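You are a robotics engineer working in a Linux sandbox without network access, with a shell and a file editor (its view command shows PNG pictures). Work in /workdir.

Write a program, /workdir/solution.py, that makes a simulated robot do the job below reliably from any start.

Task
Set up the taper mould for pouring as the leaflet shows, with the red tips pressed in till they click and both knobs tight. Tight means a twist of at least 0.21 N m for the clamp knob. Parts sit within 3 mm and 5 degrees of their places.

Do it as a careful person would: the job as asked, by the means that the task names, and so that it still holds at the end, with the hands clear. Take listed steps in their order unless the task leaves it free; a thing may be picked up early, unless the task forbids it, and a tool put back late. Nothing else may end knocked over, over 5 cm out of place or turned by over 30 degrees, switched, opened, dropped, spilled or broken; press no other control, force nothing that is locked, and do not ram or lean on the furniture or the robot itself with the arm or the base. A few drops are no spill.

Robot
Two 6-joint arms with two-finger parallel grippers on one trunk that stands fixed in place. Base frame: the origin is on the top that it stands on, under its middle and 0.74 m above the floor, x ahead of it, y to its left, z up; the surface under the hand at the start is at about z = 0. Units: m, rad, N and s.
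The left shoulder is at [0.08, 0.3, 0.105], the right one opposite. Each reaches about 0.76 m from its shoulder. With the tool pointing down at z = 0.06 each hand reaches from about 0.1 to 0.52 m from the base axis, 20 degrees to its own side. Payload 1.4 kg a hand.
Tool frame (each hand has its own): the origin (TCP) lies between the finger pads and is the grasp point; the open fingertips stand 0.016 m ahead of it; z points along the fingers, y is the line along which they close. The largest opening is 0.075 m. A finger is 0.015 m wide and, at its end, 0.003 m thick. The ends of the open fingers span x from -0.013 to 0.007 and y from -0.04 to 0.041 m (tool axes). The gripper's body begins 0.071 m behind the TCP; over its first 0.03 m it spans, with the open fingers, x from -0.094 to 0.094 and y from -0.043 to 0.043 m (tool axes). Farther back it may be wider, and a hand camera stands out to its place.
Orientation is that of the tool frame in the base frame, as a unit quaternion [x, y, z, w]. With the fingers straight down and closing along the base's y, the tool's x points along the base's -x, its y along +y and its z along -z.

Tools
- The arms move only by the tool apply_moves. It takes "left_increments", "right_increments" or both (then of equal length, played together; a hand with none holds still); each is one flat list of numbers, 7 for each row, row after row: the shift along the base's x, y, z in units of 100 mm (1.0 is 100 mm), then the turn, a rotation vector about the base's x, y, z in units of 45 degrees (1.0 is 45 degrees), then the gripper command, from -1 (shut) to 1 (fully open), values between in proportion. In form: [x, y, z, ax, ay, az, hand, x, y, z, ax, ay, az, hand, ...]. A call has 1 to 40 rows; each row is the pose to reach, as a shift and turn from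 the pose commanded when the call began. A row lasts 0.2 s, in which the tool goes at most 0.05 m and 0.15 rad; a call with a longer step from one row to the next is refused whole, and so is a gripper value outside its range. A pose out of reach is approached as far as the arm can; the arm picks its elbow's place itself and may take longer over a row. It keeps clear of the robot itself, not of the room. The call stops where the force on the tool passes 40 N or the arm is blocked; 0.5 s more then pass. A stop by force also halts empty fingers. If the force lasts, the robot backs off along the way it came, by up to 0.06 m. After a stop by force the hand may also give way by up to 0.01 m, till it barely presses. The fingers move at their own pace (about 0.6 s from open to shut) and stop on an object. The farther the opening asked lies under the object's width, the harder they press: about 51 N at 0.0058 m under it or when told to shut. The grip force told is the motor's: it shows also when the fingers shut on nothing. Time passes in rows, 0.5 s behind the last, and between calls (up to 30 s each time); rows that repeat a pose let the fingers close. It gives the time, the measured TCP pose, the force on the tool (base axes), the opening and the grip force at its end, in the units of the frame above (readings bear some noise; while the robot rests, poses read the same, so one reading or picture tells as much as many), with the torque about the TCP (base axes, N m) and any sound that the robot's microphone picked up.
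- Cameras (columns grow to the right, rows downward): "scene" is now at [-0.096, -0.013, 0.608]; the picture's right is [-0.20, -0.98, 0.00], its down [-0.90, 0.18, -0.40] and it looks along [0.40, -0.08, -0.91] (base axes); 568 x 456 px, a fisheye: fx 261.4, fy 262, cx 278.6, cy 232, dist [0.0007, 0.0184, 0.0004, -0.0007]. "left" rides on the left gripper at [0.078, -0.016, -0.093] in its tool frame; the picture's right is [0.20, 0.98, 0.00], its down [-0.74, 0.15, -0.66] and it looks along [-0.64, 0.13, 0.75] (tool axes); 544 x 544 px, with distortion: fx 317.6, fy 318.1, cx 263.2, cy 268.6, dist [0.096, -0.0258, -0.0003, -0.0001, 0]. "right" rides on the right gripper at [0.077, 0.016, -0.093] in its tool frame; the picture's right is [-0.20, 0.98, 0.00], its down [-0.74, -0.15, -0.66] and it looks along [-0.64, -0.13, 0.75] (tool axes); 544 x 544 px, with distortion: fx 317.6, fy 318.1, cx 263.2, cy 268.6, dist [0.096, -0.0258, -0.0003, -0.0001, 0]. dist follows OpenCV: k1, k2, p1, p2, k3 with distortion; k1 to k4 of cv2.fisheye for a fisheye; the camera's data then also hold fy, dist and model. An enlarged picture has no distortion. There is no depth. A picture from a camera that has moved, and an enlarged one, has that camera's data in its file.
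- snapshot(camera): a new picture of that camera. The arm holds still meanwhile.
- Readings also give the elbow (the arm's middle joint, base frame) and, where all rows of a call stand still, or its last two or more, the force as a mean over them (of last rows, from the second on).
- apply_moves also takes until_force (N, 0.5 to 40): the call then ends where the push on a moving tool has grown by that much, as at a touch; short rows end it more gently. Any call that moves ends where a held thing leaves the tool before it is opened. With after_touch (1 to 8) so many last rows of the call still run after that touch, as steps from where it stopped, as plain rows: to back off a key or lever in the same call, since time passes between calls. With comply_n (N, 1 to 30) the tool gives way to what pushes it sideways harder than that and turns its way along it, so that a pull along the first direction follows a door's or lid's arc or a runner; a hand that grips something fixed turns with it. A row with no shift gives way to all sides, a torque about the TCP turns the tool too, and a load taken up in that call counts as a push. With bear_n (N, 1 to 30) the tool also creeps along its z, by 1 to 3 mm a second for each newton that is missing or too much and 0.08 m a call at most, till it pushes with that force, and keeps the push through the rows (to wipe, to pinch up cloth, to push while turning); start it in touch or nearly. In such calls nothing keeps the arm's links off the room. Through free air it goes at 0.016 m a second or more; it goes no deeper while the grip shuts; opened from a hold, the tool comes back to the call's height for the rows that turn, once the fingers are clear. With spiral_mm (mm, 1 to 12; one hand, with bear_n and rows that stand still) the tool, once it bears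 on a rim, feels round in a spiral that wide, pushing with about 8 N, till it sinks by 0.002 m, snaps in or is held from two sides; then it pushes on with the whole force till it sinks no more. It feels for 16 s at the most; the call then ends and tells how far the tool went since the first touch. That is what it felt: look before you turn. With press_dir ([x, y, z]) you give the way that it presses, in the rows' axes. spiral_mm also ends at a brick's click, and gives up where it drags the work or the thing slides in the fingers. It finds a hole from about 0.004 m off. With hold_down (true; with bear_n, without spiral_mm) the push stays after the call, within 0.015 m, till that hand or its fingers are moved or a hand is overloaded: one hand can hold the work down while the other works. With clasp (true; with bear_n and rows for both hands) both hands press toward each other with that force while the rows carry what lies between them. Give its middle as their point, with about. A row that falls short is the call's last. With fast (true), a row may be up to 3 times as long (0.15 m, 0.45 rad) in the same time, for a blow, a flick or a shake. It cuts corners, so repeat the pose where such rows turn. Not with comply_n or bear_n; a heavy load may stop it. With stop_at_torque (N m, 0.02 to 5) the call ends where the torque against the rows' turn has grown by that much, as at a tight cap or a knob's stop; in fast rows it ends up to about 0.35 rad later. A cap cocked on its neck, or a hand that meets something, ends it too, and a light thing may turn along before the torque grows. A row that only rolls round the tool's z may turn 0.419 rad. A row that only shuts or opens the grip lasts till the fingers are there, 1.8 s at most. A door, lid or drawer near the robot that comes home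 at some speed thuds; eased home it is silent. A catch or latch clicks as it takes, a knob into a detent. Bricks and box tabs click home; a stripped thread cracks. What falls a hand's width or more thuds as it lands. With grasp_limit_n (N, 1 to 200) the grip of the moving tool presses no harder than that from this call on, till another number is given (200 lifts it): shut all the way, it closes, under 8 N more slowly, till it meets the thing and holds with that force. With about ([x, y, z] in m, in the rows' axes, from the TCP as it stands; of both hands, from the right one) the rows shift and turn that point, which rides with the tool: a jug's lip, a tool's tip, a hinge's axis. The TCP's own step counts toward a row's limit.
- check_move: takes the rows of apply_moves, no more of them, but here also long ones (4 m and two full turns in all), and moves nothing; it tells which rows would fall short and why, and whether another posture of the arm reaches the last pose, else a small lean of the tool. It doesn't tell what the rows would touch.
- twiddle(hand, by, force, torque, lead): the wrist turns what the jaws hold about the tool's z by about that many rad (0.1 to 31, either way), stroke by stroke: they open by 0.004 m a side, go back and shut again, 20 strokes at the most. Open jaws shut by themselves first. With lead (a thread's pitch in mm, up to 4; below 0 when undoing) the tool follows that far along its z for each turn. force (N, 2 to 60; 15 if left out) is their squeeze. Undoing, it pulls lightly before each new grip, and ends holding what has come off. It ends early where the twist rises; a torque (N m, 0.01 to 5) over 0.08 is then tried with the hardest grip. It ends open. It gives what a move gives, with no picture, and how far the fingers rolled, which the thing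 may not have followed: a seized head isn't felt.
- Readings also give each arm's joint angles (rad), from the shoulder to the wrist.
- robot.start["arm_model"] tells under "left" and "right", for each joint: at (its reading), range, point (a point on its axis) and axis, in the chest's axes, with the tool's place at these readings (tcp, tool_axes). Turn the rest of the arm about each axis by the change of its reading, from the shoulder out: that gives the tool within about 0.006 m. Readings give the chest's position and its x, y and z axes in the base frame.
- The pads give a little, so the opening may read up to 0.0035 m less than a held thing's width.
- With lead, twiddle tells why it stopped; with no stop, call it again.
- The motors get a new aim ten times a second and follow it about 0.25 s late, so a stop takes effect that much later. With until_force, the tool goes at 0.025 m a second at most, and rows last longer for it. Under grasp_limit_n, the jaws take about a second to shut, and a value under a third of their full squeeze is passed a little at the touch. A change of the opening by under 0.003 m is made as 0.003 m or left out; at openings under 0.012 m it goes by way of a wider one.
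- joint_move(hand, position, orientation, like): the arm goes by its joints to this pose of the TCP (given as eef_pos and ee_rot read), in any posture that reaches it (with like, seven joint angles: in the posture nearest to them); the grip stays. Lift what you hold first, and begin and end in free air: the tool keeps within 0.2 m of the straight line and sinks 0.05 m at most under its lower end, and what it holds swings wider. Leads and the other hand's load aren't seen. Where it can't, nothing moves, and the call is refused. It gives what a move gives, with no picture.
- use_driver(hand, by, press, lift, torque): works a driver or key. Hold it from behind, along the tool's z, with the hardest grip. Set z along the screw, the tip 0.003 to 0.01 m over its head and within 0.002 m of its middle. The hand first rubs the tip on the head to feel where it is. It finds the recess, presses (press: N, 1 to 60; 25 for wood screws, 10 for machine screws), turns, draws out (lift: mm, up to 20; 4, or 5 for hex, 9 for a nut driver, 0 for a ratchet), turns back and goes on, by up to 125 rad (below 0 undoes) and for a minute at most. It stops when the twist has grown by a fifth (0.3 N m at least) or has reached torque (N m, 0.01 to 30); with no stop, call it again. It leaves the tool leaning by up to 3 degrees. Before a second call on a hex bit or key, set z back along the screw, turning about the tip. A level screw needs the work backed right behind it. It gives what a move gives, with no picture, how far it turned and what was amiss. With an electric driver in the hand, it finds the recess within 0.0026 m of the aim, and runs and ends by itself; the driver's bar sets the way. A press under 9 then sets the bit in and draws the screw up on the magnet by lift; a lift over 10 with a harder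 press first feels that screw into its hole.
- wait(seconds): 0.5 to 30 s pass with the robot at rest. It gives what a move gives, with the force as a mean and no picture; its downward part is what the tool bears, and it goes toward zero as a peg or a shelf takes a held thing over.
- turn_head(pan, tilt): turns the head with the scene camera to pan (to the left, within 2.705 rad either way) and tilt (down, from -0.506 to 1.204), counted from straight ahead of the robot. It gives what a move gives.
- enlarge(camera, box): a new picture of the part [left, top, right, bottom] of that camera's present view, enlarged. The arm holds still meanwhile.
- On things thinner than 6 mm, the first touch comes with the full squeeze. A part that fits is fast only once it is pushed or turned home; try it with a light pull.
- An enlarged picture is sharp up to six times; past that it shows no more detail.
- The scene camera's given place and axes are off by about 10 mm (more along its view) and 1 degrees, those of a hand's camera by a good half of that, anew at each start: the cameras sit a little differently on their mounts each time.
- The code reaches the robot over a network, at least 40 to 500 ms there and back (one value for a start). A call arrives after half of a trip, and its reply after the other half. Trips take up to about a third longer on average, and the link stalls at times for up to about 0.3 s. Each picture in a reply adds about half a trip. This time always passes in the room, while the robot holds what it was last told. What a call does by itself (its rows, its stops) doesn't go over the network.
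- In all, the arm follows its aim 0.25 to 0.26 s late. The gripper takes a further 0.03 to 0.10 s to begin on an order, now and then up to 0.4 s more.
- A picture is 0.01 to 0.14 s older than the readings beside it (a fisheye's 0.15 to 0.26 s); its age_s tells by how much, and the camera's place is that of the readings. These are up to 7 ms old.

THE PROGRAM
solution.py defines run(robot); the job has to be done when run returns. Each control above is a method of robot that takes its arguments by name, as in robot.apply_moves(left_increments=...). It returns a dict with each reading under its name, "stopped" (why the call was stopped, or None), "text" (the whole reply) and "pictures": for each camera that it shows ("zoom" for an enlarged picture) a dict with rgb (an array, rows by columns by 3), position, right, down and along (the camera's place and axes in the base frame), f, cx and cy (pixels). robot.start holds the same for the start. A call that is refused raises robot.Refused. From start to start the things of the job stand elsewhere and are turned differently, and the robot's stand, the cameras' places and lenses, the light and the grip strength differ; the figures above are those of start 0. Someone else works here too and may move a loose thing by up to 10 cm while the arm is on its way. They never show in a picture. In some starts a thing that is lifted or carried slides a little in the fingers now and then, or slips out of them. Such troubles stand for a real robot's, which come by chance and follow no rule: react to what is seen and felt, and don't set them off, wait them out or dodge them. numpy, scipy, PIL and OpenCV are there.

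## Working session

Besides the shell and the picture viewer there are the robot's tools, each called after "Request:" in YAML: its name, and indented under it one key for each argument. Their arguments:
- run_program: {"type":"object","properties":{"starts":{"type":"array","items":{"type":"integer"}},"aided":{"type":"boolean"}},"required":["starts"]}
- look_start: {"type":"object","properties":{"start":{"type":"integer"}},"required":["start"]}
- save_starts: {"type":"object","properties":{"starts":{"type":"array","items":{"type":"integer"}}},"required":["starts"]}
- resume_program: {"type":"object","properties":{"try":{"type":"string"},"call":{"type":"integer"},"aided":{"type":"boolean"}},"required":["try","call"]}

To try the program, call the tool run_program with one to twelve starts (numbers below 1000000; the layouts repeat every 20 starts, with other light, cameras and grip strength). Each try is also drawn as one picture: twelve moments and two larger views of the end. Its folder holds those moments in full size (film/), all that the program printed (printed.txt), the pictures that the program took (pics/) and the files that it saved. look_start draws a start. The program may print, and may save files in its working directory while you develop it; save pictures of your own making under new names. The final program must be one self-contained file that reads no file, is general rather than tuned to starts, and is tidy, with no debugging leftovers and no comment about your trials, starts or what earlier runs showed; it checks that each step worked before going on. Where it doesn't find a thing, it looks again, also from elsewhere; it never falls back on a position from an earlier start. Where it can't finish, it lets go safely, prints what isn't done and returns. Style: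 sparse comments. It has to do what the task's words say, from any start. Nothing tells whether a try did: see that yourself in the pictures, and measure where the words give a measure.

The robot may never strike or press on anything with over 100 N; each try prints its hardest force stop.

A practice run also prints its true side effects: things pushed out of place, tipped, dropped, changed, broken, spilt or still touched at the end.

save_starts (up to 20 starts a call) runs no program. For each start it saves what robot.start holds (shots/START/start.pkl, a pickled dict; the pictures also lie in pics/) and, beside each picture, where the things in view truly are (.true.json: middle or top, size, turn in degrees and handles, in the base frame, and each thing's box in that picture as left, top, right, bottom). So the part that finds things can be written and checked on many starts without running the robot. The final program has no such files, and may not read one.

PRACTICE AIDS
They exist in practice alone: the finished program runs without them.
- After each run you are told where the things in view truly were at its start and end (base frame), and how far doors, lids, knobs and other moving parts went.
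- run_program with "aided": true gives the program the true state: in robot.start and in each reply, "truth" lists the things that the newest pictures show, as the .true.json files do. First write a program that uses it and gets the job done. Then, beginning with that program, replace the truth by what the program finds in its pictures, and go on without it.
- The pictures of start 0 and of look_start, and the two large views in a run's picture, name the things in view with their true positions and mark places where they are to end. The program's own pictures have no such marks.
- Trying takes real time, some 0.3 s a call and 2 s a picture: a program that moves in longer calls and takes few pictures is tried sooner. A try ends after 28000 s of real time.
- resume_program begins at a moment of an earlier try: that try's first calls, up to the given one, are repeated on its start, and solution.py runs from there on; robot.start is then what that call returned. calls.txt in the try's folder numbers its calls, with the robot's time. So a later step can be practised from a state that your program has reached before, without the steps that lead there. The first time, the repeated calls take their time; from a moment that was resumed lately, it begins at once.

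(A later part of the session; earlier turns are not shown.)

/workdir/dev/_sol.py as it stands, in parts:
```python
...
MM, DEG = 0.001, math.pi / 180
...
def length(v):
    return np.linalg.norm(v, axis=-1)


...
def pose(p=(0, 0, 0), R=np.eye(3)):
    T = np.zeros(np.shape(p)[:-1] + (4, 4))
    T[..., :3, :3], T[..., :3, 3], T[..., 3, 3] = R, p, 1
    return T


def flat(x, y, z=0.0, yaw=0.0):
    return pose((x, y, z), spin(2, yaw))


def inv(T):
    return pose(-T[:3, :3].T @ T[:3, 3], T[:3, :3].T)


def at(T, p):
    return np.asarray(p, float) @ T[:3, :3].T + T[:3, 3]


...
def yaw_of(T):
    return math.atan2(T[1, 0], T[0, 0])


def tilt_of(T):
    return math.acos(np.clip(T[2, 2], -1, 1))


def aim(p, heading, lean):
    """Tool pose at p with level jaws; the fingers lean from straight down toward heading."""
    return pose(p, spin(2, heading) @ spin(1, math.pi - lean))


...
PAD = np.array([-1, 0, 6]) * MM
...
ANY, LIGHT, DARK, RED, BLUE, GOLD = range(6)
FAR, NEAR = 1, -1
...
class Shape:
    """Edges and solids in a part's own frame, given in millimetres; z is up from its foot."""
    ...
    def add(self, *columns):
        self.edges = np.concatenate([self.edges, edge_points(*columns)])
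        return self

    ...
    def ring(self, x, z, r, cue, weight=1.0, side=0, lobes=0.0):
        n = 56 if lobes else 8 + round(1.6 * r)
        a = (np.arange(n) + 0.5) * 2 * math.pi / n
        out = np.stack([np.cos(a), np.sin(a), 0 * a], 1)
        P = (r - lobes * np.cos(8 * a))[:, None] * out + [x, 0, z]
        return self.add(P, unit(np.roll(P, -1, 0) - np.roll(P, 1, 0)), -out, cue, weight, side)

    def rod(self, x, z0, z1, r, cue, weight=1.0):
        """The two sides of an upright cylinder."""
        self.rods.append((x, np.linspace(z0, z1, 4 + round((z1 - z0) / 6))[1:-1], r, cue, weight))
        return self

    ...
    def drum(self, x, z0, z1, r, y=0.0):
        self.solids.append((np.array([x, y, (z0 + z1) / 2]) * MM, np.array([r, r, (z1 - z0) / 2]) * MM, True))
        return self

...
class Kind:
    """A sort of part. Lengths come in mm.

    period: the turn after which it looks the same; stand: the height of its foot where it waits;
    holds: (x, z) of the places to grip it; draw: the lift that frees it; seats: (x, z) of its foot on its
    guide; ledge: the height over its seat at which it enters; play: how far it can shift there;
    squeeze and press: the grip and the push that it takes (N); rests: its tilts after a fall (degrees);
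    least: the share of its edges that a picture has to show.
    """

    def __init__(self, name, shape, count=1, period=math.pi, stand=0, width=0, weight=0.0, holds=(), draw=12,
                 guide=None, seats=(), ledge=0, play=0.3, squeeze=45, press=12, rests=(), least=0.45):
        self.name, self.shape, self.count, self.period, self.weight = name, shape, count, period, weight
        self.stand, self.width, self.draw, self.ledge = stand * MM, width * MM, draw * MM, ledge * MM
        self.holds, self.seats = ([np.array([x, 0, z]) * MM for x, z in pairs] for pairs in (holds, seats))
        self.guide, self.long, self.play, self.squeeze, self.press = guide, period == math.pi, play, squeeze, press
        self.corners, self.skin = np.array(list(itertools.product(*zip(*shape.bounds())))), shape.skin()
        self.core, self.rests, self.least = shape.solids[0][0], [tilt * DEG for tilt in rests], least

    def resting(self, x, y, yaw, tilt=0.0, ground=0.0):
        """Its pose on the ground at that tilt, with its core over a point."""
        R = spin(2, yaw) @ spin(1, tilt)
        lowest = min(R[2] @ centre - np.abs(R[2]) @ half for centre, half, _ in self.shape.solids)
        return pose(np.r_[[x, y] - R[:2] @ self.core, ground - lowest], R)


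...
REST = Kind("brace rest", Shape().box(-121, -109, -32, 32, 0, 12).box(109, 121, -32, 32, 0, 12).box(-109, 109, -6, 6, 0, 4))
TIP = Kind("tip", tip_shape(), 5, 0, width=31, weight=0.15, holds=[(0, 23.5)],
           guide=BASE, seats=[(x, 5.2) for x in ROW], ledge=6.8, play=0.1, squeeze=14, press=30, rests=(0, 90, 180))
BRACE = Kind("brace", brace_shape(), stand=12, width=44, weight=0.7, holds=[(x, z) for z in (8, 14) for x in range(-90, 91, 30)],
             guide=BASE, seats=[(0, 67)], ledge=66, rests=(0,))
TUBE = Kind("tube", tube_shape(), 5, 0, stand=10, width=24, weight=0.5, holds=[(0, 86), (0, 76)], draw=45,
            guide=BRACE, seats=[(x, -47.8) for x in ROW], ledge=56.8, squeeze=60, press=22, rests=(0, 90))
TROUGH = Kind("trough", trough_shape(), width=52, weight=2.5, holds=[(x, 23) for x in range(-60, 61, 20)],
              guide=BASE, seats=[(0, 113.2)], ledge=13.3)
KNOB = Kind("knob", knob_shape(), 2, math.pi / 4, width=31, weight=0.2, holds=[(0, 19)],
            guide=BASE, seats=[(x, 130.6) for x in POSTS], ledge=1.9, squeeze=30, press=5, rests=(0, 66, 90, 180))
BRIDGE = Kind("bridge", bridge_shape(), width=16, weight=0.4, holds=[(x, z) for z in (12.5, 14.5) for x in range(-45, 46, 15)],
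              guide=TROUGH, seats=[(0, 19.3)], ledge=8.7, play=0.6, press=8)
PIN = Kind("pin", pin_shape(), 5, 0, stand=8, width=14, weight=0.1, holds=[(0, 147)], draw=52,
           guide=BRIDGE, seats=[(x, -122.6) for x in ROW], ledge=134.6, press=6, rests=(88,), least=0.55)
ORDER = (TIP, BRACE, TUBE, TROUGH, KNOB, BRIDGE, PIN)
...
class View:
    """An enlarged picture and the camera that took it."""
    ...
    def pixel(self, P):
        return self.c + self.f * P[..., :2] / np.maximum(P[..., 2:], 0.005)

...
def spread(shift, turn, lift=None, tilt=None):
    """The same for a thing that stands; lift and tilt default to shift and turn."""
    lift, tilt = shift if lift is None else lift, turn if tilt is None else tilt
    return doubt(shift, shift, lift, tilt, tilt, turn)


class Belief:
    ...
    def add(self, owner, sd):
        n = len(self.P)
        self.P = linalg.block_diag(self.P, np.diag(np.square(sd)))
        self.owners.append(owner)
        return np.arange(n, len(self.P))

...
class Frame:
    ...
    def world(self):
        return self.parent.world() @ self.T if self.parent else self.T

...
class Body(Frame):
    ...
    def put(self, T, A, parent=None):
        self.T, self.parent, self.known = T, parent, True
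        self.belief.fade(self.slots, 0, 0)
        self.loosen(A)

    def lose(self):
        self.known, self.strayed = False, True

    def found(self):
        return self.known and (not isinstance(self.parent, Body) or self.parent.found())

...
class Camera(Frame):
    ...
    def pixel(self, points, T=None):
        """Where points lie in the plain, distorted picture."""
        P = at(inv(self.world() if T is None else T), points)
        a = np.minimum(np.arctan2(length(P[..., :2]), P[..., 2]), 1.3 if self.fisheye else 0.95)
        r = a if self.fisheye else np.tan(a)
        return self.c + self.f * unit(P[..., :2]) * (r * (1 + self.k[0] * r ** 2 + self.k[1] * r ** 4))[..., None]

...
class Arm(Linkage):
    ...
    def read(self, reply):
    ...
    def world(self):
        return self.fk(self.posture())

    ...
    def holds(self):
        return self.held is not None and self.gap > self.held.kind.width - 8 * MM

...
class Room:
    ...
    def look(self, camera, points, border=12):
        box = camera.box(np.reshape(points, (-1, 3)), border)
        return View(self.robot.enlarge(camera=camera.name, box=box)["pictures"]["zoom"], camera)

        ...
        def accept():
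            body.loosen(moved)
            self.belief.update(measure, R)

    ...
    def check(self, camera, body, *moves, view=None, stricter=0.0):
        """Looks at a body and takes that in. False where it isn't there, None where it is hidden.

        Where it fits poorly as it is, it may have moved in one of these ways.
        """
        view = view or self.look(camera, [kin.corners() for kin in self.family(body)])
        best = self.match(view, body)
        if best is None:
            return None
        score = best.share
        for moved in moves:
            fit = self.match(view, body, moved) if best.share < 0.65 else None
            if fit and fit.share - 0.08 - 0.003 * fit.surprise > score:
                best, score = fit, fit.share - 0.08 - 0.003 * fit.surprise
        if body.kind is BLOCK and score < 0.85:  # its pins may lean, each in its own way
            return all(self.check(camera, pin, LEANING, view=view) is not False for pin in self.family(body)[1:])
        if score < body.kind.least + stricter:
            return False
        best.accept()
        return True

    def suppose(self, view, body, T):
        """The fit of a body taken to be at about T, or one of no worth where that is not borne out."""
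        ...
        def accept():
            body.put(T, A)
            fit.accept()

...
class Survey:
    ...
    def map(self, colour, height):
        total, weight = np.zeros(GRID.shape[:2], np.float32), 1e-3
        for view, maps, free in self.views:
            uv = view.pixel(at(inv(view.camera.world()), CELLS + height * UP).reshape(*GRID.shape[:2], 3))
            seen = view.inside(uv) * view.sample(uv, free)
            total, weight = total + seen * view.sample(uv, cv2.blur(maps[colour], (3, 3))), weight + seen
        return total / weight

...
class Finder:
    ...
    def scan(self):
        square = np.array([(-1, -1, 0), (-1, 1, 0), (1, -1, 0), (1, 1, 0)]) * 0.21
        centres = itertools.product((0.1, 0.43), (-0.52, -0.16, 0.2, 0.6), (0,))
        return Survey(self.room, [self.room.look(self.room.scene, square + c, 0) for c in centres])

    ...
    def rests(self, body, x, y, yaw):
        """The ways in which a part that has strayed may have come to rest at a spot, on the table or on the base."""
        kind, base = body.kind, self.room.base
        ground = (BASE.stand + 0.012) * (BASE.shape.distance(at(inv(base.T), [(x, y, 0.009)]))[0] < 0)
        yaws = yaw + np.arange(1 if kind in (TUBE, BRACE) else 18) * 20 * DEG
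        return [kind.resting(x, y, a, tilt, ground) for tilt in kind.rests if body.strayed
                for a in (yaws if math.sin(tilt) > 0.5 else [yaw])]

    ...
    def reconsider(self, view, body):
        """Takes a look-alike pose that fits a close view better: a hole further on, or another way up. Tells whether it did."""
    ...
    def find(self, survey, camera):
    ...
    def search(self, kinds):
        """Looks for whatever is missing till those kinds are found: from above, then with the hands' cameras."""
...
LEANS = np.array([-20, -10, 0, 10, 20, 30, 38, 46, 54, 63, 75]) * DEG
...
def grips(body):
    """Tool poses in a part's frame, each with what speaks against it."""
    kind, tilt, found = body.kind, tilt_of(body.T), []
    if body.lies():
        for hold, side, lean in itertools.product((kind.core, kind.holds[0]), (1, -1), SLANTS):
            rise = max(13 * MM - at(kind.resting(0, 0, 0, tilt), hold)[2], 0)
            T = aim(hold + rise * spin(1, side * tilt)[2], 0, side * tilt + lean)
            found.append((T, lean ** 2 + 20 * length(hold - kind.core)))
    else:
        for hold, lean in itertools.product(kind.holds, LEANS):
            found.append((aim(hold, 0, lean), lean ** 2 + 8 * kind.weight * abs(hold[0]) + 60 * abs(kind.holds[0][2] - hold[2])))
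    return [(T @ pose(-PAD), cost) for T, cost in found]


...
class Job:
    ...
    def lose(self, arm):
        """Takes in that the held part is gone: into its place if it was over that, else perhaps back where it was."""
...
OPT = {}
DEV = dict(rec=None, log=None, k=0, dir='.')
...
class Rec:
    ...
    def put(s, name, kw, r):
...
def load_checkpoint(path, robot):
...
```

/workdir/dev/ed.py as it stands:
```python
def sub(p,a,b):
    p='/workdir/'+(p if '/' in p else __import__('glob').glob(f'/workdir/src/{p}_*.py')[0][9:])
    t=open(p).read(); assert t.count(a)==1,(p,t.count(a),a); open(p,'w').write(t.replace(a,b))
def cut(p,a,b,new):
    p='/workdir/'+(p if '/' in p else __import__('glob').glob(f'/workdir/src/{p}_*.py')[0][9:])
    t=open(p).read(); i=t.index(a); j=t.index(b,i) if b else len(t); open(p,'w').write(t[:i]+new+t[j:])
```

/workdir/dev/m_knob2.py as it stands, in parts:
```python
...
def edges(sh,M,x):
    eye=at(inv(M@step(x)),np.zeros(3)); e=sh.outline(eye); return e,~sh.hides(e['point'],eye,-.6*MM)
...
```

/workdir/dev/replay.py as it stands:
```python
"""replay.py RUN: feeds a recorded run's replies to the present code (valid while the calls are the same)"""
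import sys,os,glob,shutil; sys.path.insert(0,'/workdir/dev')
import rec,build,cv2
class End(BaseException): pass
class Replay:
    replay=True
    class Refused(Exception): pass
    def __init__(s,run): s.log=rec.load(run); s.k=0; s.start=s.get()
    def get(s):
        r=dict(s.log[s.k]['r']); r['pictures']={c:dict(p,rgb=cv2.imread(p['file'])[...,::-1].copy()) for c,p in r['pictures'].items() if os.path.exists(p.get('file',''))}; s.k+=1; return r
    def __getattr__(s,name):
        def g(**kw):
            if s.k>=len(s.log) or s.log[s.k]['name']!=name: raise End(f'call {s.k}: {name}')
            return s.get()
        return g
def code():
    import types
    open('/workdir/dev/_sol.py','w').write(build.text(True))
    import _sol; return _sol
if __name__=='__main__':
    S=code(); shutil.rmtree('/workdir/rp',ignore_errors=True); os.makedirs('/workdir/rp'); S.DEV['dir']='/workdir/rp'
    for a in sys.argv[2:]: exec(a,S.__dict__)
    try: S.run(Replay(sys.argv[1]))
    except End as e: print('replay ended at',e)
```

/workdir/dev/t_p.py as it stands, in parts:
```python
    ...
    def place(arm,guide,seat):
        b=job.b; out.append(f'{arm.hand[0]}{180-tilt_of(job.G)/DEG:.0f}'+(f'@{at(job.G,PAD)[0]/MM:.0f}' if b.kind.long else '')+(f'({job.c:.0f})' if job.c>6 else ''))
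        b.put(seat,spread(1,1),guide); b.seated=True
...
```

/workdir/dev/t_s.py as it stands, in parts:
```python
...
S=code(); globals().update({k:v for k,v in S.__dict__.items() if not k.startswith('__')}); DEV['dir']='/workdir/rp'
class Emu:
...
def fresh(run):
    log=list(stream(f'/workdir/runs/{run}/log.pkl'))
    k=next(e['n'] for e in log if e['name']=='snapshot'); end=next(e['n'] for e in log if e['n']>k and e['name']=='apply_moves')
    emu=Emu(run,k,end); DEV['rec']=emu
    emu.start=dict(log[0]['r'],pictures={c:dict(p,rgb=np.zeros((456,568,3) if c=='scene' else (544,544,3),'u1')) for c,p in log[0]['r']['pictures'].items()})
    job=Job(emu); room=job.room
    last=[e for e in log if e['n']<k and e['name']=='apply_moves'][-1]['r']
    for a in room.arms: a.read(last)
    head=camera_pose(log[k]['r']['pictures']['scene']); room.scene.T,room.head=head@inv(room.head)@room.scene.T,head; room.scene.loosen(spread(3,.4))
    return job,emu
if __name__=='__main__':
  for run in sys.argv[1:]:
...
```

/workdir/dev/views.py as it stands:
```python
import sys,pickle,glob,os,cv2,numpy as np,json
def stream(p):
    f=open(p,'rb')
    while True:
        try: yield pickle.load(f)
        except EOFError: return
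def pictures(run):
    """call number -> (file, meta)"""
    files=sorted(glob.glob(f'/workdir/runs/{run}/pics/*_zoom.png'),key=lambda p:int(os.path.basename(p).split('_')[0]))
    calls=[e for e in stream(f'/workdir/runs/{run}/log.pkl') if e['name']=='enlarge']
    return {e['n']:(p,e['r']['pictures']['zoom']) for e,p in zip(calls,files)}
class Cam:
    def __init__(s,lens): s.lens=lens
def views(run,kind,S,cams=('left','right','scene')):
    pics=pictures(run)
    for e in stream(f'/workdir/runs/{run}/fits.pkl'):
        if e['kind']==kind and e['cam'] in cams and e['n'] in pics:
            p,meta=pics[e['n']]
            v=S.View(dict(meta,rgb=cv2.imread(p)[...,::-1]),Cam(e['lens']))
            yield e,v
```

```bash
cd /workdir/dev; tail -1 p1.txt; cat > t_a.py <<'E'
"""alias check on recorded approach views"""
from t_s import *
import re
Body.strayed=False; Finder.vain=0; Job.patience=0
def state_at(run,n,a=None):
    cp=max(c for c in glob.glob(f'/workdir/runs/{run}/cp*.pkl') if int(c[-8:-4])<=n)
    emu=Emu(run,n if a is None else a,n); DEV['rec']=emu; job=load_checkpoint(cp,emu)
    job.room.shoulders=Shape().drum(60, 0, 160, 88, -300).drum(60, 0, 160, 88, 300).drum(0, 0, 120, 75)
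    last=[e for e in emu.log if e['n']<=n and e['name']=='apply_moves'][-1]['r']
    for a in job.room.arms: a.read(last)
    return job,emu
def view_at(job,emu,n):
    p,meta=emu.pics[n]; name=emu.log[n]['kw']['camera']; cam={a.hand:a.camera for a in job.room.arms}.get(name,job.room.scene)
    return View(dict(meta,rgb=cv2.imread(p)[...,::-1].copy()),cam)
if __name__=='__main__':
  S.trace=lambda *a:0
  for run in sys.argv[1:]:
    L=open(f'/workdir/runs/{run}/notes.txt').read().splitlines(); out=[]
    for i,l in enumerate(L):
        m=re.search(r'==== (?:PLAN|RELAY) (brace|trough|bridge)',l)
        s=m and next((x for x in L[i+1:i+4] if 'see#' in x and 'scene' not in x),None)
        if s:
            n=int(s[1:].split()[0]); job,emu=state_at(run,n); v=view_at(job,emu,n)
            b=next(b for k,g in job.room.parts.items() for b in g if k.name==m[1])
            if not b.known:
                e=[e for e in stream(f'/workdir/runs/{run}/fits.pkl') if e['n']==n][0]; b.put(e['world'],spread(2,1,.1,.1))
            seen=job.room.check(v.camera,b,spread(6,4,2,1),view=v)
            S.note=lambda *a: out.append(f'{m[1][:3]} {seen} {a[2]}')
            out.append('SWITCH |' if job.finder.reconsider(v,b) else '|')
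    print(run,*out,flush=True)
E
python3 t_a.py $(cd ../runs; ls -d 033_*)
```

```text
18 TIP l0 l20 l10 l10 <12> RELAY[tip l [ 0.2  -0.12]] r10 BRA r20@-90 TUB l10 l20 l20 l20 l20 TRO l10@60 KNO l20 l30 BRI r30@0(9) PIN r63(9) r63(8) r54(7) r54(6) r54 24s
033_start40 bra True 0.85 67.2, 0.85 67.2 | tro True 0.95 164.6, 0.96 167.8 | bri True 0.77 63.6, 0.75 59.6 |
033_start41 bra True 0.82 73.4, 0.79 66.4 | tro True 0.92 143.7, 0.92 143.1 | bri True 0.69 43.4, 0.69 43.4 |
033_start42 bra True 0.71 79.0, 0.72 82.4 | tro True 0.91 132.0, 0.91 132.0 | bri True 0.88 52.4, 0.88 52.4 |
033_start43 bra True 0.78 105.0, 0.78 104.4 | tro True 0.97 180.7, 0.97 180.7 | bri True 0.58 19.6, 0.58 19.6 |
033_start45 bra True 0.78 58.8, 0.74 49.8 | tro True 0.97 168.0, 0.97 168.0 | bri True 0.73 53.0, 0.70 46.8 |
033_start46 bra True 0.80 99.6, 0.80 100.3 | tro True 0.93 152.2, 0.90 114.6 | bri True 0.72 39.0, 0.68 25.4 |
033_start47 bra True 0.86 99.8, 0.87 101.2 | tro True 0.99 172.9, 0.99 172.9 | bri True 0.79 47.8, 0.68 22.3 |
033_start49 bra True 0.82 82.0, 0.81 79.8 | tro True 0.93 155.4, 0.86 107.4 | bri False 0.66 37.0, 0.81 73.0 SWITCH | bri True 0.67 38.8, 0.89 91.0 SWITCH |
033_start50 bra True 0.84 70.6, 0.79 60.2 | tro True 0.97 168.1, 0.96 166.1 |
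033_start51 bri True 0.81 73.6, 0.82 75.6 | bra True 0.85 106.4, 0.84 103.6 | tro True 0.95 156.0, 0.95 156.0 | tro True 0.94 158.8, 0.94 158.8 | bri True 0.81 56.2, 0.80 54.8 |
033_start52 bra True 0.82 91.8, 0.80 85.6 | tro True 0.97 171.0, 0.97 171.0 | bri True 0.85 68.9, 0.85 68.9 |
033_start58
```

```bash
cd /workdir/dev; tail -1 p1.txt; python3 - <<'E'
from ed import *
sub('6','''        best.accept()
        return True

    def missing''','''        was = body.T
        best.accept()
        return length(was[:3, 3] - body.T[:3, 3]) > 0.015

    def missing''')
E
for s in 58 50 51; do echo == $s; grep -n "LOST\|TROUBLE" ../runs/033_start$s/notes.txt | cut -c1-330; python3 - <<E
from views import *
L=list(stream('/workdir/runs/033_start$s/log.pkl'))
print([e['n'] for e in L if e['name']=='enlarge' and e['kw']['camera']=='scene' and e['kw']['box']==L[5]['kw'].get('box')], L[5]['kw'], len(L))
t=[e for e in L if e['r'].get('truth')]
seen=set()
for e in t:
    T=e['r']['truth']; T=T['things'] if isinstance(T,dict) else T
    for x in T:
        k=(x['name'],tuple(np.round(x['centre'],2)),x['tilt'])
        if x['tilt']>30 and k not in seen: seen.add(k); print(e['n'],x['name'],x['centre'],x['tilt'],x['yaw'])
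E
done
```

```text
19 TIP l20 l10 l10 l10 l10 BRA l30@-90 TUB l30 l30 l20 l20 l20 TRO l30@60 KNO l20 l30 BRI **X** PIN l30(10) l46(10) l46(19) **X** 55s
== 58
251:[288 352s] !!!! TROUBLE the arm was stopped
252:[288 352s] LOST tip [0.32 0.12 0.03] [([0.326, 0.035, 0.016], 90), ([0.197, 0.216, 0.021], 4)]
304:[378 475s] !!!! TROUBLE no tip is found
351:[461 591s] !!!! TROUBLE no tip is found
402:[549 711s] !!!! TROUBLE no tip is found
449:[631 828s] !!!! TROUBLE no tip is found
496:[714 946s] !!!! TROUBLE no tip is found
[5] {'camera': 'scene', 'box': [376, 205, 525, 354]} 726
288 mould tip [0.326, 0.035, 0.016] 90 112.0
== 50
626:[611 824s] !!!! TROUBLE the knob is not gripped
688:[726 943s] !!!! TROUBLE no knob is found
748:[840 1061s] !!!! TROUBLE no knob is found
772:[890 1102s] !!!! TROUBLE the knob is not where it was
782:[907 1118s] !!!! TROUBLE the knob is not where it was
792:[924 1134s] !!!! TROUBLE the knob is not where it was
[5] {'camera': 'scene', 'box': [376, 205, 525, 354]} 932
== 51
88:[67 111s] !!!! TROUBLE the tip is not where it was
572:[484 666s] !!!! TROUBLE the arm was stopped
573:[484 666s] LOST trough [0.41 0.09 0.11] [([0.428, 0.189, 0.014], 0)]
1045:[956 1624s] !!!! TROUBLE the pin is not where it was
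1067:[985 1658s] !!!! TROUBLE the pin can't be put in as it is held
1118:[1024 1715s] !!!! TROUBLE the pin block is not where it was
1155:[1111 1821s] !!!! TROUBLE the pin block is not where it was
[5] {'camera': 'scene', 'box': [376, 205, 525, 353]} 1118
985 wick pin [0.228, -0.5, 0.005] 88 -103.0
```

```bash
cd /workdir/dev; python3 - <<'E'
from views import *
from scipy.spatial.transform import Rotation
import re
for run in sorted(glob.glob('/workdir/runs/03[23]_*')):
    L=open(run+'/notes.txt').read().splitlines()
    for i,l in enumerate(L):
        if re.search(r'==== (PLAN|RELAY) bridge',l):
            blk=[]
            for x in L[i+1:]:
                if '====' in x: break
                blk.append(x)
            E=[e for e in stream(run+'/fits.pkl') if e['kind']=='bridge' and e['held'] and e['cam']!='scene' and e['n']>int(l[1:].split()[0])][:1]
            if not E: continue
            e=E[0]; G=np.linalg.inv(e['camT']@e['M'])
            print(run[-11:],'x %.0f'%(G[0,3]*1000),l[l.index('===='):][:50],[re.sub(r'F \[.*true','',x)[12:120] for x in blk if 'in hand' in x or ' hover' in x][:2])
E
```

```text
032_start31 x -1 ==== RELAY bridge right 12.349378247741598 [ 0.12  ['n hand [0.59 0.03 3.19] [-0.07  0.41 -0.07] gap 15.4 true [0.357, -0.067, 0.012] [0.006, 0.019] 0']
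033_start40 x 92 ==== PLAN bridge left cost 8.1 lean 38 0.0 ['in hand [-4.61 -0.03 -0.63] [-0.32 -0.69 -0.19] gap 15.0 true [0.357, -0.217, 0.008] [0.0, 0.016] 1']
033_start41 x 96 ==== PLAN bridge left cost 11.9 lean 46 0.0 ['in hand [ 1.86 -0.17  1.08] [0.21 0.13 0.15] gap 15.4 true [0.406, -0.046, 0.011] [0.003, 0.019] 1', 'hover [-0.3  0.2 13.8] [ 0.5 -0.4 -0.1]  [0.336, -0.047, 0.157] [0.15, 0.164] 0']
033_start42 x -55 ==== PLAN bridge left cost 8.2 lean 38 0.0 ['in hand [1.69 0.22 0.05] [-0.16  0.12 -0.13] gap 15.5 true [0.141, 0.129, 0.017] [0.009, 0.024] 1', 'hover [ 1.7  3.8 18.3] [-0.2 -0.3 -0.2]  [0.343, 0.065, 0.161] [0.155, 0.168] 1']
033_start43 x -92 ==== PLAN bridge right cost 8.2 lean 38 0.0 ['in hand [-2.14  0.14  1.37] [ 0.03 -0.1  -0.02] gap 15.1 true [0.242, 0.136, 0.008] [0.0, 0.017] 1', 'hover [-0.7  1.8 10. ] [-0.   1.1  0.5]  [0.346, 0.146, 0.153] [0.145, 0.162] 1']
033_start45 x 94 ==== PLAN bridge left cost 8.2 lean 38 0.0 ['in hand [-0.42 -0.06 -2.09] [-0.12 -0.07 -0.02] gap 15.0', 'hover [ 3.9  0.9 13.1] [ 0.2 -0.9  0.4] F [2.0, -1.2, 0.5] Mz 0.01 gap 15.0 ']
033_start46 x 27 ==== PLAN bridge right cost 7.7 lean 30 0.0 [' in hand [-0.03  0.04  1.51] [ 0.27 -0.3   0.27] gap 15.4 true [0.411, -0.084, 0.013] [0.005, 0.02] 1', ' hover [-1.5  0.1 10.8] [0.6 1.  0. ]  [0.303, -0.054, 0.154] [0.146, 0.162] 1']
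033_start47 x -27 ==== PLAN bridge left cost 7.6 lean 30 0.0 ['in hand [-1.38 -0.03 -0.53] [0.07 0.14 0.21] gap 15.4 true [0.383, -0.041, 0.009] [0.0, 0.017] 1', 'hover [-0.2  2.8 15.9] [ 0.5  0.1 -0.3]  [0.261, 0.04, 0.159] [0.153, 0.165] 0']
033_start49 x 5 ==== PLAN bridge left cost 8.0 lean 38 0.0 []
033_start49 x 5 ==== PLAN bridge left cost 8.1 lean 30 0.0 ['in hand [ 1.69 -0.01  0.67] [-0.03  0.14  0.01] gap 15.5', 'hover [ 0.9  1.2 12.7] [ 0.5  0.1 -0.5] F [2.9, -4.2, 2.2] Mz 0.07 gap 15.5 ']
033_start51 x -61 ==== RELAY bridge right 12.429881221506351 [0.2  0 ['n hand [0.4  0.34 3.49] [ 0.03  0.36 -0.05] gap 15.5 true [0.356, -0.068, 0.013] [0.006, 0.02] 1']
033_start51 x 28 ==== PLAN bridge right cost 7.7 lean 30 0.0 ['in hand [-2.73 -0.06 -1.87] [-0.14  0.29 -0.25] gap 15.1 true [0.194, 0.122, 0.011] [0.003, 0.019] 1', 'hover [-0.1 -0.5 11.2] [0.6 0.8 0.3]  [0.289, -0.03, 0.155] [0.147, 0.162] 1']
033_start52 x 2 ==== PLAN bridge left cost 7.7 lean 30 0.0 ['in hand [-2.9  -0.16 -1.58] [-0.17 -0.19 -0.05] gap 15.0 true [0.413, -0.044, 0.012] [0.005, 0.02] 1', 'hover [-0.2  1.  13.1] [ 0.2  0.5 -0.5]  [0.284, 0.007, 0.157] [0.15, 0.163] 0']
```

```bash
cd /workdir/dev; python3 - <<'E'
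from ed import *
sub('2','holds: (x, z) of the places to grip it; draw: the lift that frees it; seats: (x, z) of its foot on its\n    guide; ledge','holds: (x, z) of the places to grip it, and their drawback; draw: the lift that frees it; seats: (x, z)\n    of its foot on its guide; ledge')
sub('2','''        self.holds, self.seats = ([np.array([x, 0, z]) * MM for x, z in pairs] for pairs in (holds, seats))
''','''        self.holds, self.seats = ([np.array([x, 0, z]) * MM for x, z, *_ in places] for places in (holds, seats))
        self.drawbacks = [hold[2] for hold in holds]
''')
sub('2','holds=[(0, 23.5)]','holds=[(0, 23.5, 0)]')
sub('2',' holds=[(x, z) for z in (8, 14) for x in range(-90, 91, 30)],\n','\n             holds=[(x, z, abs(x) / 180 + 0.4 * (z > 8)) for z in (8, 14) for x in range(-90, 91, 30)],\n')
sub('2','holds=[(0, 86), (0, 76)]','holds=[(0, 86, 0), (0, 76, 0.6)]')
sub('2','holds=[(x, 23) for x','holds=[(x, 23, abs(x) / 50) for x')
sub('2','holds=[(0, 19)]','holds=[(0, 19, 0)]')
sub('2',' holds=[(x, z) for z in (12.5, 14.5) for x in range(-45, 46, 15)],\n','\n              holds=[(x, z, (x / 45) ** 2 + 4 * (z > 13)) for z in (12.5, 14.5) for x in range(-88, 89, 22)],\n')
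sub('2','holds=[(0, 147)]','holds=[(0, 147, 0)]')
sub('7','''        for hold, lean in itertools.product(kind.holds, LEANS):
            found.append((aim(hold, 0, lean), lean ** 2 + 8 * kind.weight * abs(hold[0]) + 60 * abs(kind.holds[0][2] - hold[2])))
''','''        for (hold, drawback), lean in itertools.product(zip(kind.holds, kind.drawbacks), LEANS):
            found.append((aim(hold, 0, lean), lean ** 2 + drawback))
''')
sub('dev/t_p.py',"f'@{at(job.G,PAD)[0]/MM:.0f}'","f'@{at(job.G,PAD)[0]/MM:.0f},{at(job.G,PAD)[2]/MM:.0f}'")
E
(python3 t_p.py 19 10 0 16 5 13 2 > p1.txt 2>&1 &); sleep 3
cat > t_l.py <<'E'
"""lying parts on recorded pictures"""
from t_a import *
for run,a,b,name in (('033_start58',289,330,'tip'),('033_start50',612,660,'knob'),('033_start51',1025,1060,'pin')):
    job,emu=state_at(run,b,a); room=job.room; kind=next(k for k in ORDER if k.name==name)
    e=next(e for e in emu.looks); last=[x for x in emu.log if x['n']<=e['n'] and x['name']=='apply_moves'][-1]['r']
    k=next(i for i,e in enumerate(emu.looks) if e['kw']['box'][0]>370 and e['kw']['box'][2]-e['kw']['box'][0]>130); n0=emu.looks[k]['n']
    n1=next(x['n'] for x in emu.log if x['n']>n0 and x['name']=='apply_moves'); last=[x for x in emu.log if x['n']<n0 and x['name']=='apply_moves'][-1]['r']
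    emu.looks=[e for e in emu.looks if n0<=e['n']<n1]
    for arm in room.arms: arm.read(last)
    print(run,n0,n1,[(x.known,x.seated,bool(x.parent)) for x in room.parts[kind]])
    if name=='knob':
        for x in room.parts[kind]:
            if not x.seated and (not x.known or x.failures or x is job.part): body=x
        body=job.part if job.part.kind is kind else body
    else: body=job.part
    if name=='tip': body=next(x for x in room.parts[kind] if not x.seated and x.T[1,3]>-9 and abs(x.T[1,3]-max(y.T[1,3] for y in room.parts[kind] if not y.seated))<1e-9)
    for arm in room.arms: arm.held=None
    if isinstance(body.parent,Arm): body.parent=None; body.T=pose()
    body.lose(); S.OPT['spots']=1; t=time.time()
    S.note=lambda *a: print('  ',*a) if a[0] in ('FOUND','spot') else 0
    best={}
    def trace(view,b,M,x,edges,shown,share,*r):
        k=(round(tilt_of(b.T)/DEG),*(at(b.T,kind.core)[:2]*100).round()); best.setdefault(k,[]).append(round(share,2))
    S.trace=trace
    job.finder.find(job.finder.scan(),room.scene); print('  time %.0f'%(time.time()-t),emu.calls)
    for k,v in best.items(): print('    ',*map(int,k),*v)
E
python3 t_l.py
```

```text
033_start58 301 316 [(False, False, False), (True, True, True), (True, True, True), (True, True, True), (True, True, True)]
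   spot ('white', 146, 7, 7) [ 0.27 -0.16] 90 0.8
   spot ('white', 146, 7, 7) [ 0.27 -0.11] 93 0.63
   spot ('white', 146, 7, 7) [ 0.27 -0.2 ] 90 0.62
   FOUND pin block 0.35 [ 272.26 -158.35   26.  ] 0.011771812323953147 90.31593330075813
   spot ('red', 14, 14, 14) [0.31 0.02] 0 0.96
   spot ('red', 14, 14, 14) [0.2  0.21] 0 0.91
   spot ('red', 14, 14, 14) [0.19 0.09] 0 0.9
   spot ('red', 14, 14, 14) [0.19 0.17] 0 0.82
   spot ('red', 14, 14, 14) [0.19 0.13] 0 0.81
   FOUND tip 0.97 [311.48  23.16  15.2 ] 88.24389762655741 -179.31255041961302 true [0.326, 0.035, 0.016] [-0.005, 0.036] 90
  time 6 17
     0 27 -11 0.4 0.41 0.6 0.6
     0 -9 0 0.66 0.71 0.17 0.17 0.24 1.0
     0 -4 0 0.68
     0 0 0 0.74 0.74 0.32 0.99
     0 4 0 0.7
     0 9 0 0.35 0.35 0.34 0.41 0.76
     0 27 -16 0.35 0.34
     0 27 -20 0.41
     3 -5 0 0.69 0.13 0.98
     1 4 0 0.71 0.32 0.98
     0 28 -20 0.41
     0 -1 20 0.09 0.04
     0 31 2 0.34 0.32
     90 31 2 0.97 0.97 1.0 1.0 0.26 0.51 0.6 0.57 0.97 0.97 0.97 0.94 0.92 0.31 0.58 0.61 0.57 0.97
     180 31 2 0.37
033_start50 621 635 [(True, True, True), (False, False, False)]
   spot ('black', 19, 15, 15) [ 0.12 -0.08] 0 0.92
   spot ('black', 19, 15, 15) [0.32 0.52] 0 0.77
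   spot ('black', 19, 15, 15) [ 0.13 -0.32] 0 0.72
   spot ('black', 19, 15, 15) [0.12 0.32] 0 0.6
   spot ('black', 19, 15, 15) [0.3  0.49] 0 0.59
   spot ('black', 19, 15, 15) [0.21 0.27] 0 0.58
   spot ('black', 19, 15, 15) [0.22 0.24] 0 0.58
   spot ('black', 19, 15, 15) [0.22 0.2 ] 0 0.57
   spot ('black', 19, 15, 15) [0.21 0.32] 0 0.56
   spot ('black', 19, 15, 15) [0.28 0.23] 0 0.55
   spot ('black', 19, 15, 15) [0.08 0.3 ] 0 0.52
   FOUND knob 0.60 [118.48 -81.92  14.03] 63.72551459902672 -121.11461593764194
  time 15 15
     0 11 -9 0.12 0.45
     0 12 -8 0.36 0.37
     66 12 -8 0.36 0.32 0.34 0.38 0.45 0.33 0.39 0.41 0.39 0.43 0.4 0.6 0.58 0.59 0.55 0.3 0.32 0.32
     90 12 -8 0.36 0.41 0.44 0.4 0.41 0.42 0.48 0.49 0.49 0.41 0.37 0.47 0.47 0.29 0.28 0.34 0.37 0.42
     180 12 -8 0.38
     0 13 -32 0.38 0.44
     66 13 -32 0.57 0.42 0.52 0.4 0.43 0.51 0.34 0.43 0.32 0.29 0.31 0.34 0.14 0.33 0.36 0.39 0.37 0.64
     90 13 -32 0.6 0.51 0.35 0.5 0.45 0.27 0.26 0.38 0.39 0.44 0.27 0.4 0.32 0.33 0.33 0.37 0.46 0.64
     180 13 -32 0.38
     0 12 32 0.26 0.24
     66 12 32 0.62 0.43 0.48 0.33 0.26 0.36 0.27 0.37 0.34 0.24 0.29 0.36 0.55 0.55 0.47 0.63 0.71
     90 12 32 0.34 0.32 0.28 0.26 0.32 0.36 0.24 0.32 0.55 0.34 0.57 0.57 0.54 0.47 0.44
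     180 12 32 0.3
     0 21 27 0.44
     66 21 27 0.38 0.44 0.47 0.43 0.28 0.39 0.5 0.56 0.76 0.78 0.41 0.43 0.26 0.35 0.25 0.34 0.27
     90 21 27 0.32 0.28 0.32 0.45 0.46 0.36 0.33 0.48 0.34 0.42 0.39 0.34 0.36 0.33 0.35 0.52 0.35 0.5
     180 21 27 0.43
033_start51 1030 1043 [(True, False, True), (True, True, True), (True, True, True), (True, True, True), (True, True, True)]
   spot ('white', 146, 7, 7) [ 0.29 -0.08] 0 0.9
   spot ('white', 146, 7, 7) [0.29 0.04] 0 0.89
   spot ('white', 146, 7, 7) [0.29 0.  ] 0 0.87
   spot ('white', 146, 7, 7) [ 0.3  -0.04] 0 0.86
   spot ('white', 146, 7, 7) [0.28 0.08] 0 0.82
   spot ('white', 146, 7, 7) [ 0.09 -0.37] 0 0.8
   spot ('white', 146, 7, 7) [ 0.41 -0.21] 0 0.69
   spot ('white', 146, 7, 7) [-0.15  0.36] 0 0.68
   spot ('white', 146, 7, 7) [-0.15 -0.21] 0 0.68
   spot ('white', 146, 7, 7) [ 0.37 -0.2 ] 0 0.67
   spot ('white', 146, 7, 7) [ 0.28 -0.16] 0 0.64
   spot ('white', 146, 7, 7) [0.37 0.02] 0 0.62
   spot ('white', 146, 7, 7) [0.25 0.08] 0 0.59
   spot ('white', 146, 7, 7) [ 0.37 -0.14] 0 0.59
   spot ('white', 7, 8, 8) [ 0.15 -0.49] 0 0.88
   spot ('white', 7, 8, 8) [ 0.41 -0.1 ] 0 0.86
   spot ('white', 7, 8, 8) [ 0.42 -0.05] 0 0.85
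   spot ('white', 7, 8, 8) [0.41 0.  ] 0 0.83
   spot ('white', 7, 8, 8) [0.41 0.11] 0 0.83
   spot ('white', 7, 8, 8) [0.42 0.05] 0 0.82
   spot ('white', 7, 8, 8) [0.36 0.1 ] 0 0.73
   spot ('white', 7, 8, 8) [ 0.4  -0.21] 0 0.68
   spot ('white', 7, 8, 8) [-0.05  0.43] 0 0.65
   spot ('white', 7, 8, 8) [-0.15  0.45] 0 0.6
   spot ('white', 7, 8, 8) [-0.15  0.28] 0 0.6
   spot ('white', 7, 8, 8) [-0.1   0.42] 0 0.6
   FOUND pin 0.93 [ 217.38 -506.11    4.32] 87.43445294457844 162.86350818516112 true [0.228, -0.5, 0.005] [-0.008, 0.017] 88
  time 4 9
     88 15 -49 0.79 0.38 0.38 0.4 0.42 0.45 0.92 0.92 0.93 0.93 0.93 0.27 0.53 0.51 0.49 0.54 0.48 0.79
```

```bash
cd /workdir/dev; cat > y.py <<'E'
from t_a import *
run='033_start50'; job,emu=state_at(run,634,621); room=job.room; body=job.part
last=[x for x in emu.log if x['n']<621 and x['name']=='apply_moves'][-1]['r']
for arm in room.arms: arm.read(last)
S.note=lambda *a: print(*a); DEV['k']=0
for yaw,tilt in ((-121,66),(-100,66),(-140,66),(-121,90)):
    T=KNOB.resting(.117,-.084,yaw*DEG,tilt*DEG); v=room.look(room.scene,at(T,KNOB.corners)); room.suppose(v,body,T)
for n in (888,889,890,905,906,907):
    e=emu.log[n]
    if e['name']=='enlarge': print(n,e['kw'],emu.pics[n][0])
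ims=[cv2.imread(f'/workdir/rp/see{k:04d}.jpg') for k in range(1,5)]
p=v.pixel(at(inv(room.scene.world()),at(T,KNOB.core))).astype(int)
ims=[cv2.resize(im[max(p[1]-70,0):p[1]+70,max(p[0]-70,0):p[0]+70],(420,420),interpolation=cv2.INTER_CUBIC) for im in ims]
cv2.imwrite('/workdir/rp/m.png',np.hstack(ims))
E
python3 y.py; sed -n 765,775p ../runs/033_start50/notes.txt | cut -c1-150
```

```text
  see#1 scene knob n=108 shown=1.00 share=0.59 chi=5 [1.5 1.2 2.1] [ 4.4 -1.9  0.7]
  see#2 scene knob n=107 shown=1.00 share=0.61 chi=12 [2.2 5.8 3.2] [22.3 -2.6 -7.1]
  see#3 scene knob n=106 shown=1.00 share=0.48 chi=4 [ 1.7 -2.6  2.1] [-9.  -2.6  4.7]
  see#4 scene knob n=112 shown=1.00 share=0.49 chi=3 [ 0.5 -4.7  7. ] [ 2.1 -1.5 -0.4]
890 {'camera': 'left', 'box': [177, 113, 358, 294]} /workdir/runs/033_start50/pics/946_zoom.png
905 {'camera': 'scene', 'box': [263, 223, 358, 318]} /workdir/runs/033_start50/pics/961_zoom.png
907 {'camera': 'right', 'box': [149, 114, 330, 296]} /workdir/runs/033_start50/pics/964_zoom.png
[876 1085s] travel right tries 0 cost 11 rows 11 hit 0.0
[886 1088s]   see#369 scene knob n=90 shown=1.00 share=0.45 chi=1 [6.3 5.3 0. ] [  0.    0.  -10.2]
[886 1088s] ==== PLAN knob left cost 4.3 lean 20 0.148
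[886 1088s] travel right tries 0 cost 6 rows 6 hit 0.0
[887 1093s] travel left tries 1 cost 43 rows 31 hit 0.0
[890 1102s]   see#370 left knob n=102 shown=1.00 share=0.43 chi=2 [ 1.   0.6 -0.7] [ 0.1 -0.1 -0.1]
[890 1102s]   see#371 left knob n=101 shown=1.00 share=0.42 chi=2 [ 1.3  1.7 -0.8] [ -0.4   0.2 -14.2]
[890 1102s] !!!! TROUBLE the knob is not where it was
[890 1102s] travel left tries 1 cost 31 rows 27 hit 0.0
[892 1109s]   see#372 scene base n=666 shown=1.00 share=0.81 chi=1 [-0.1 -0.   0.1] [ 0. -0.  0.]
[894 1109s]   see#373 scene pin block n=301 shown=1.00 share=0.97 chi=2 [0.  0.1 0. ] [ 0. -0.  0.]
```

View /workdir/rp/m.png

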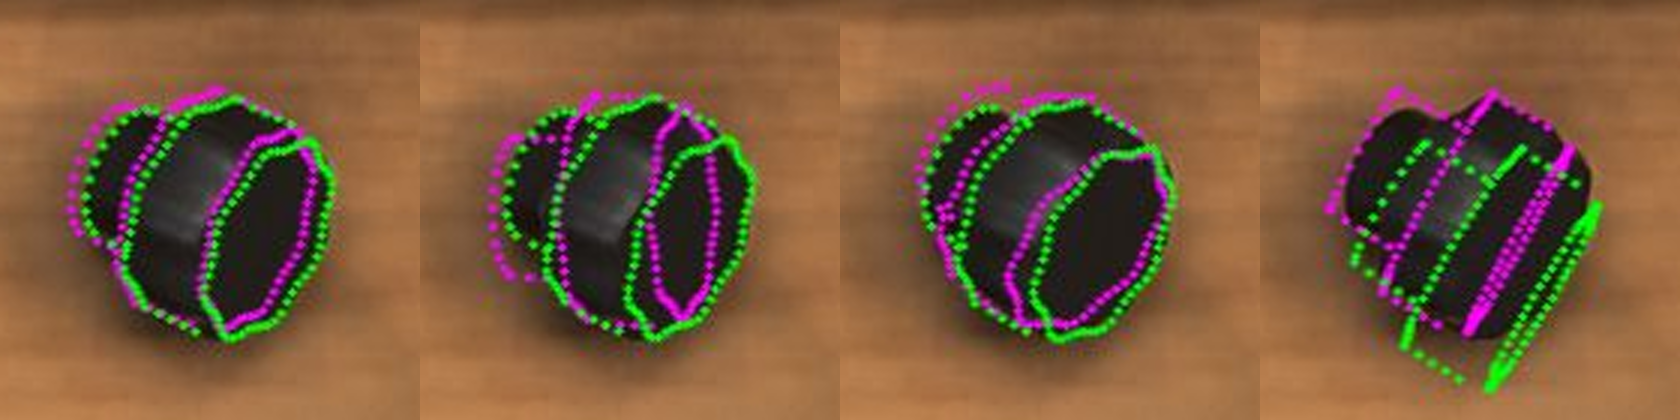

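```bash
cd /workdir/dev; cat p1.txt; cat > y.py <<'E'
from t_a import *
def shape(a,b):
    s = Shape().drum(0, 12, 23, 15.3).drum(0, 23, 24.5, 13.5).drum(0, 0, 12, 9.9)
    s.rod(0, 12, 23, 16.06, DARK, 1 if a<.5 else .4).rod(0, 0, 12, 9.94, DARK).ring(0, 0, 9.94, DARK, 0.7, NEAR)
    s.ring(0, 25, 14.3, DARK, 1, FAR, 0.69).ring(0, 25, 14.3, ANY, a, NEAR, 0.69)
    return s.ring(0, 12, 15.8, DARK, b, NEAR, 0.61)
run='033_start50'
for a,b in ((.5,.6),(.25,.4),(.15,.3)):
  KNOB.shape=shape(a,b)
  for n,spots in ((634,[(.117,-.084),(.13,-.32),(.12,.32),(.21,.27)]),(890,[(.117,-.084)]),(907,[(.117,-.084)])):
    job,emu=state_at(run,n,621); room=job.room; body=job.part; body.strayed=True
    if n==634:
        last=[x for x in emu.log if x['n']<621 and x['name']=='apply_moves'][-1]['r']
        for arm in room.arms: arm.read(last)
    for x,y in spots:
        v=room.look(room.scene,at(flat(x,y),KNOB.corners)) if n==634 else view_at(job,emu,n)
        R=[]; S.trace=lambda view,b,M,x,edges,shown,share,*r: R.append((round((2*share-1)*edges['weight'].sum()),round(tilt_of(b.T)/DEG),round(yaw_of(b.T)/DEG),round(share,2),round(shown,2)))
        for T in job.finder.rests(body,x,y,0): room.suppose(v,body,T)
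        print(a,b,n,x,y,*[tuple(map(float,r)) for r in sorted(R)[::-1][:3]],'upright',*[float(r[3]) for r in R if r[1]==0])
E
python3 y.py
```

```text
19 TIP l20 l10 l10 l10 l10 BRA l30@-90,14 TUB l30 l30 l20 l20 l20 TRO l30@60,23 KNO l20 l30 BRI l20@88,12(18) PIN l54(8) l54(8) l54(8) l54(8) l54(8) 9s
0.5 0.6 634 0.117 -0.084 (15.0, 66.0, -120.0, 0.6, 1.0) (13.0, 66.0, -100.0, 0.59, 1.0) (0.0, 90.0, 140.0, 0.5, 1.0) upright 0.45
0.5 0.6 634 0.13 -0.32 (11.0, 90.0, 0.0, 0.66, 0.57) (11.0, 66.0, -20.0, 0.64, 0.58) (8.0, 90.0, -20.0, 0.61, 0.57) upright 0.43
0.5 0.6 634 0.12 0.32 (15.0, 66.0, 0.0, 0.71, 0.46) (15.0, 66.0, -20.0, 0.71, 0.46) (8.0, 66.0, -40.0, 0.6, 0.47) upright 0.35
0.5 0.6 634 0.21 0.27 (8.0, 66.0, 160.0, 0.78, 0.22) (4.0, 66.0, 140.0, 0.65, 0.21) (3.0, 66.0, 180.0, 0.61, 0.19) upright 0.36
0.5 0.6 890 0.117 -0.084 (4.0, 90.0, -120.0, 0.54, 1.0) (1.0, 66.0, -80.0, 0.51, 1.0) (-3.0, 66.0, -120.0, 0.48, 1.0) upright 0.42
0.5 0.6 907 0.117 -0.084 (13.0, 66.0, 160.0, 0.62, 1.0) (2.0, 66.0, -160.0, 0.52, 1.0) (1.0, 90.0, -40.0, 0.51, 1.0) upright 0.36
0.25 0.4 634 0.117 -0.084 (22.0, 66.0, -100.0, 0.66, 1.0) (13.0, 66.0, -120.0, 0.6, 1.0) (13.0, 66.0, -140.0, 0.6, 1.0) upright 0.38
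0.25 0.4 634 0.13 -0.32 (14.0, 66.0, -20.0, 0.66, 0.64) (9.0, 90.0, 0.0, 0.62, 0.57) (8.0, 90.0, -20.0, 0.61, 0.57) upright 0.27
0.25 0.4 634 0.12 0.32 (12.0, 90.0, -100.0, 0.64, 0.6) (11.0, 66.0, 0.0, 0.66, 0.46) (11.0, 66.0, -40.0, 0.66, 0.5) upright 0.37
0.25 0.4 634 0.21 0.27 (9.0, 66.0, 160.0, 0.82, 0.22) (4.0, 90.0, 160.0, 0.67, 0.25) (3.0, 90.0, 120.0, 0.56, 0.41) upright
0.25 0.4 890 0.117 -0.084 (11.0, 66.0, -20.0, 0.58, 1.0) (8.0, 90.0, -120.0, 0.57, 1.0) (7.0, 66.0, -120.0, 0.56, 1.0) upright 0.39
0.25 0.4 907 0.117 -0.084 (1.0, 66.0, 100.0, 0.51, 1.0) (0.0, 66.0, -160.0, 0.5, 1.0) (-1.0, 90.0, -80.0, 0.49, 1.0) upright 0.29
0.15 0.3 634 0.117 -0.084 (24.0, 66.0, -100.0, 0.69, 1.0) (18.0, 66.0, -120.0, 0.64, 1.0) (16.0, 66.0, -140.0, 0.63, 1.0) upright 0.42
0.15 0.3 634 0.13 -0.32 (11.0, 66.0, 20.0, 0.63, 0.67) (10.0, 66.0, -20.0, 0.63, 0.62) (8.0, 90.0, 0.0, 0.61, 0.57) upright 0.38
0.15 0.3 634 0.12 0.32 (13.0, 90.0, -60.0, 0.66, 0.6) (13.0, 90.0, -100.0, 0.66, 0.6) (12.0, 66.0, 0.0, 0.71, 0.43) upright 0.35
0.15 0.3 634 0.21 0.27 (7.0, 66.0, 160.0, 0.78, 0.23) (6.0, 90.0, 160.0, 0.75, 0.24) (6.0, 90.0, 60.0, 0.55, 0.94) upright 0.44
0.15 0.3 890 0.117 -0.084 (10.0, 66.0, -20.0, 0.58, 1.0) (6.0, 66.0, -120.0, 0.55, 1.0) (3.0, 66.0, -140.0, 0.53, 1.0) upright 0.41
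0.15 0.3 907 0.117 -0.084 (8.0, 90.0, -160.0, 0.57, 1.0) (3.0, 90.0, 120.0, 0.53, 1.0) (1.0, 66.0, -160.0, 0.51, 1.0) upright 0.3
```

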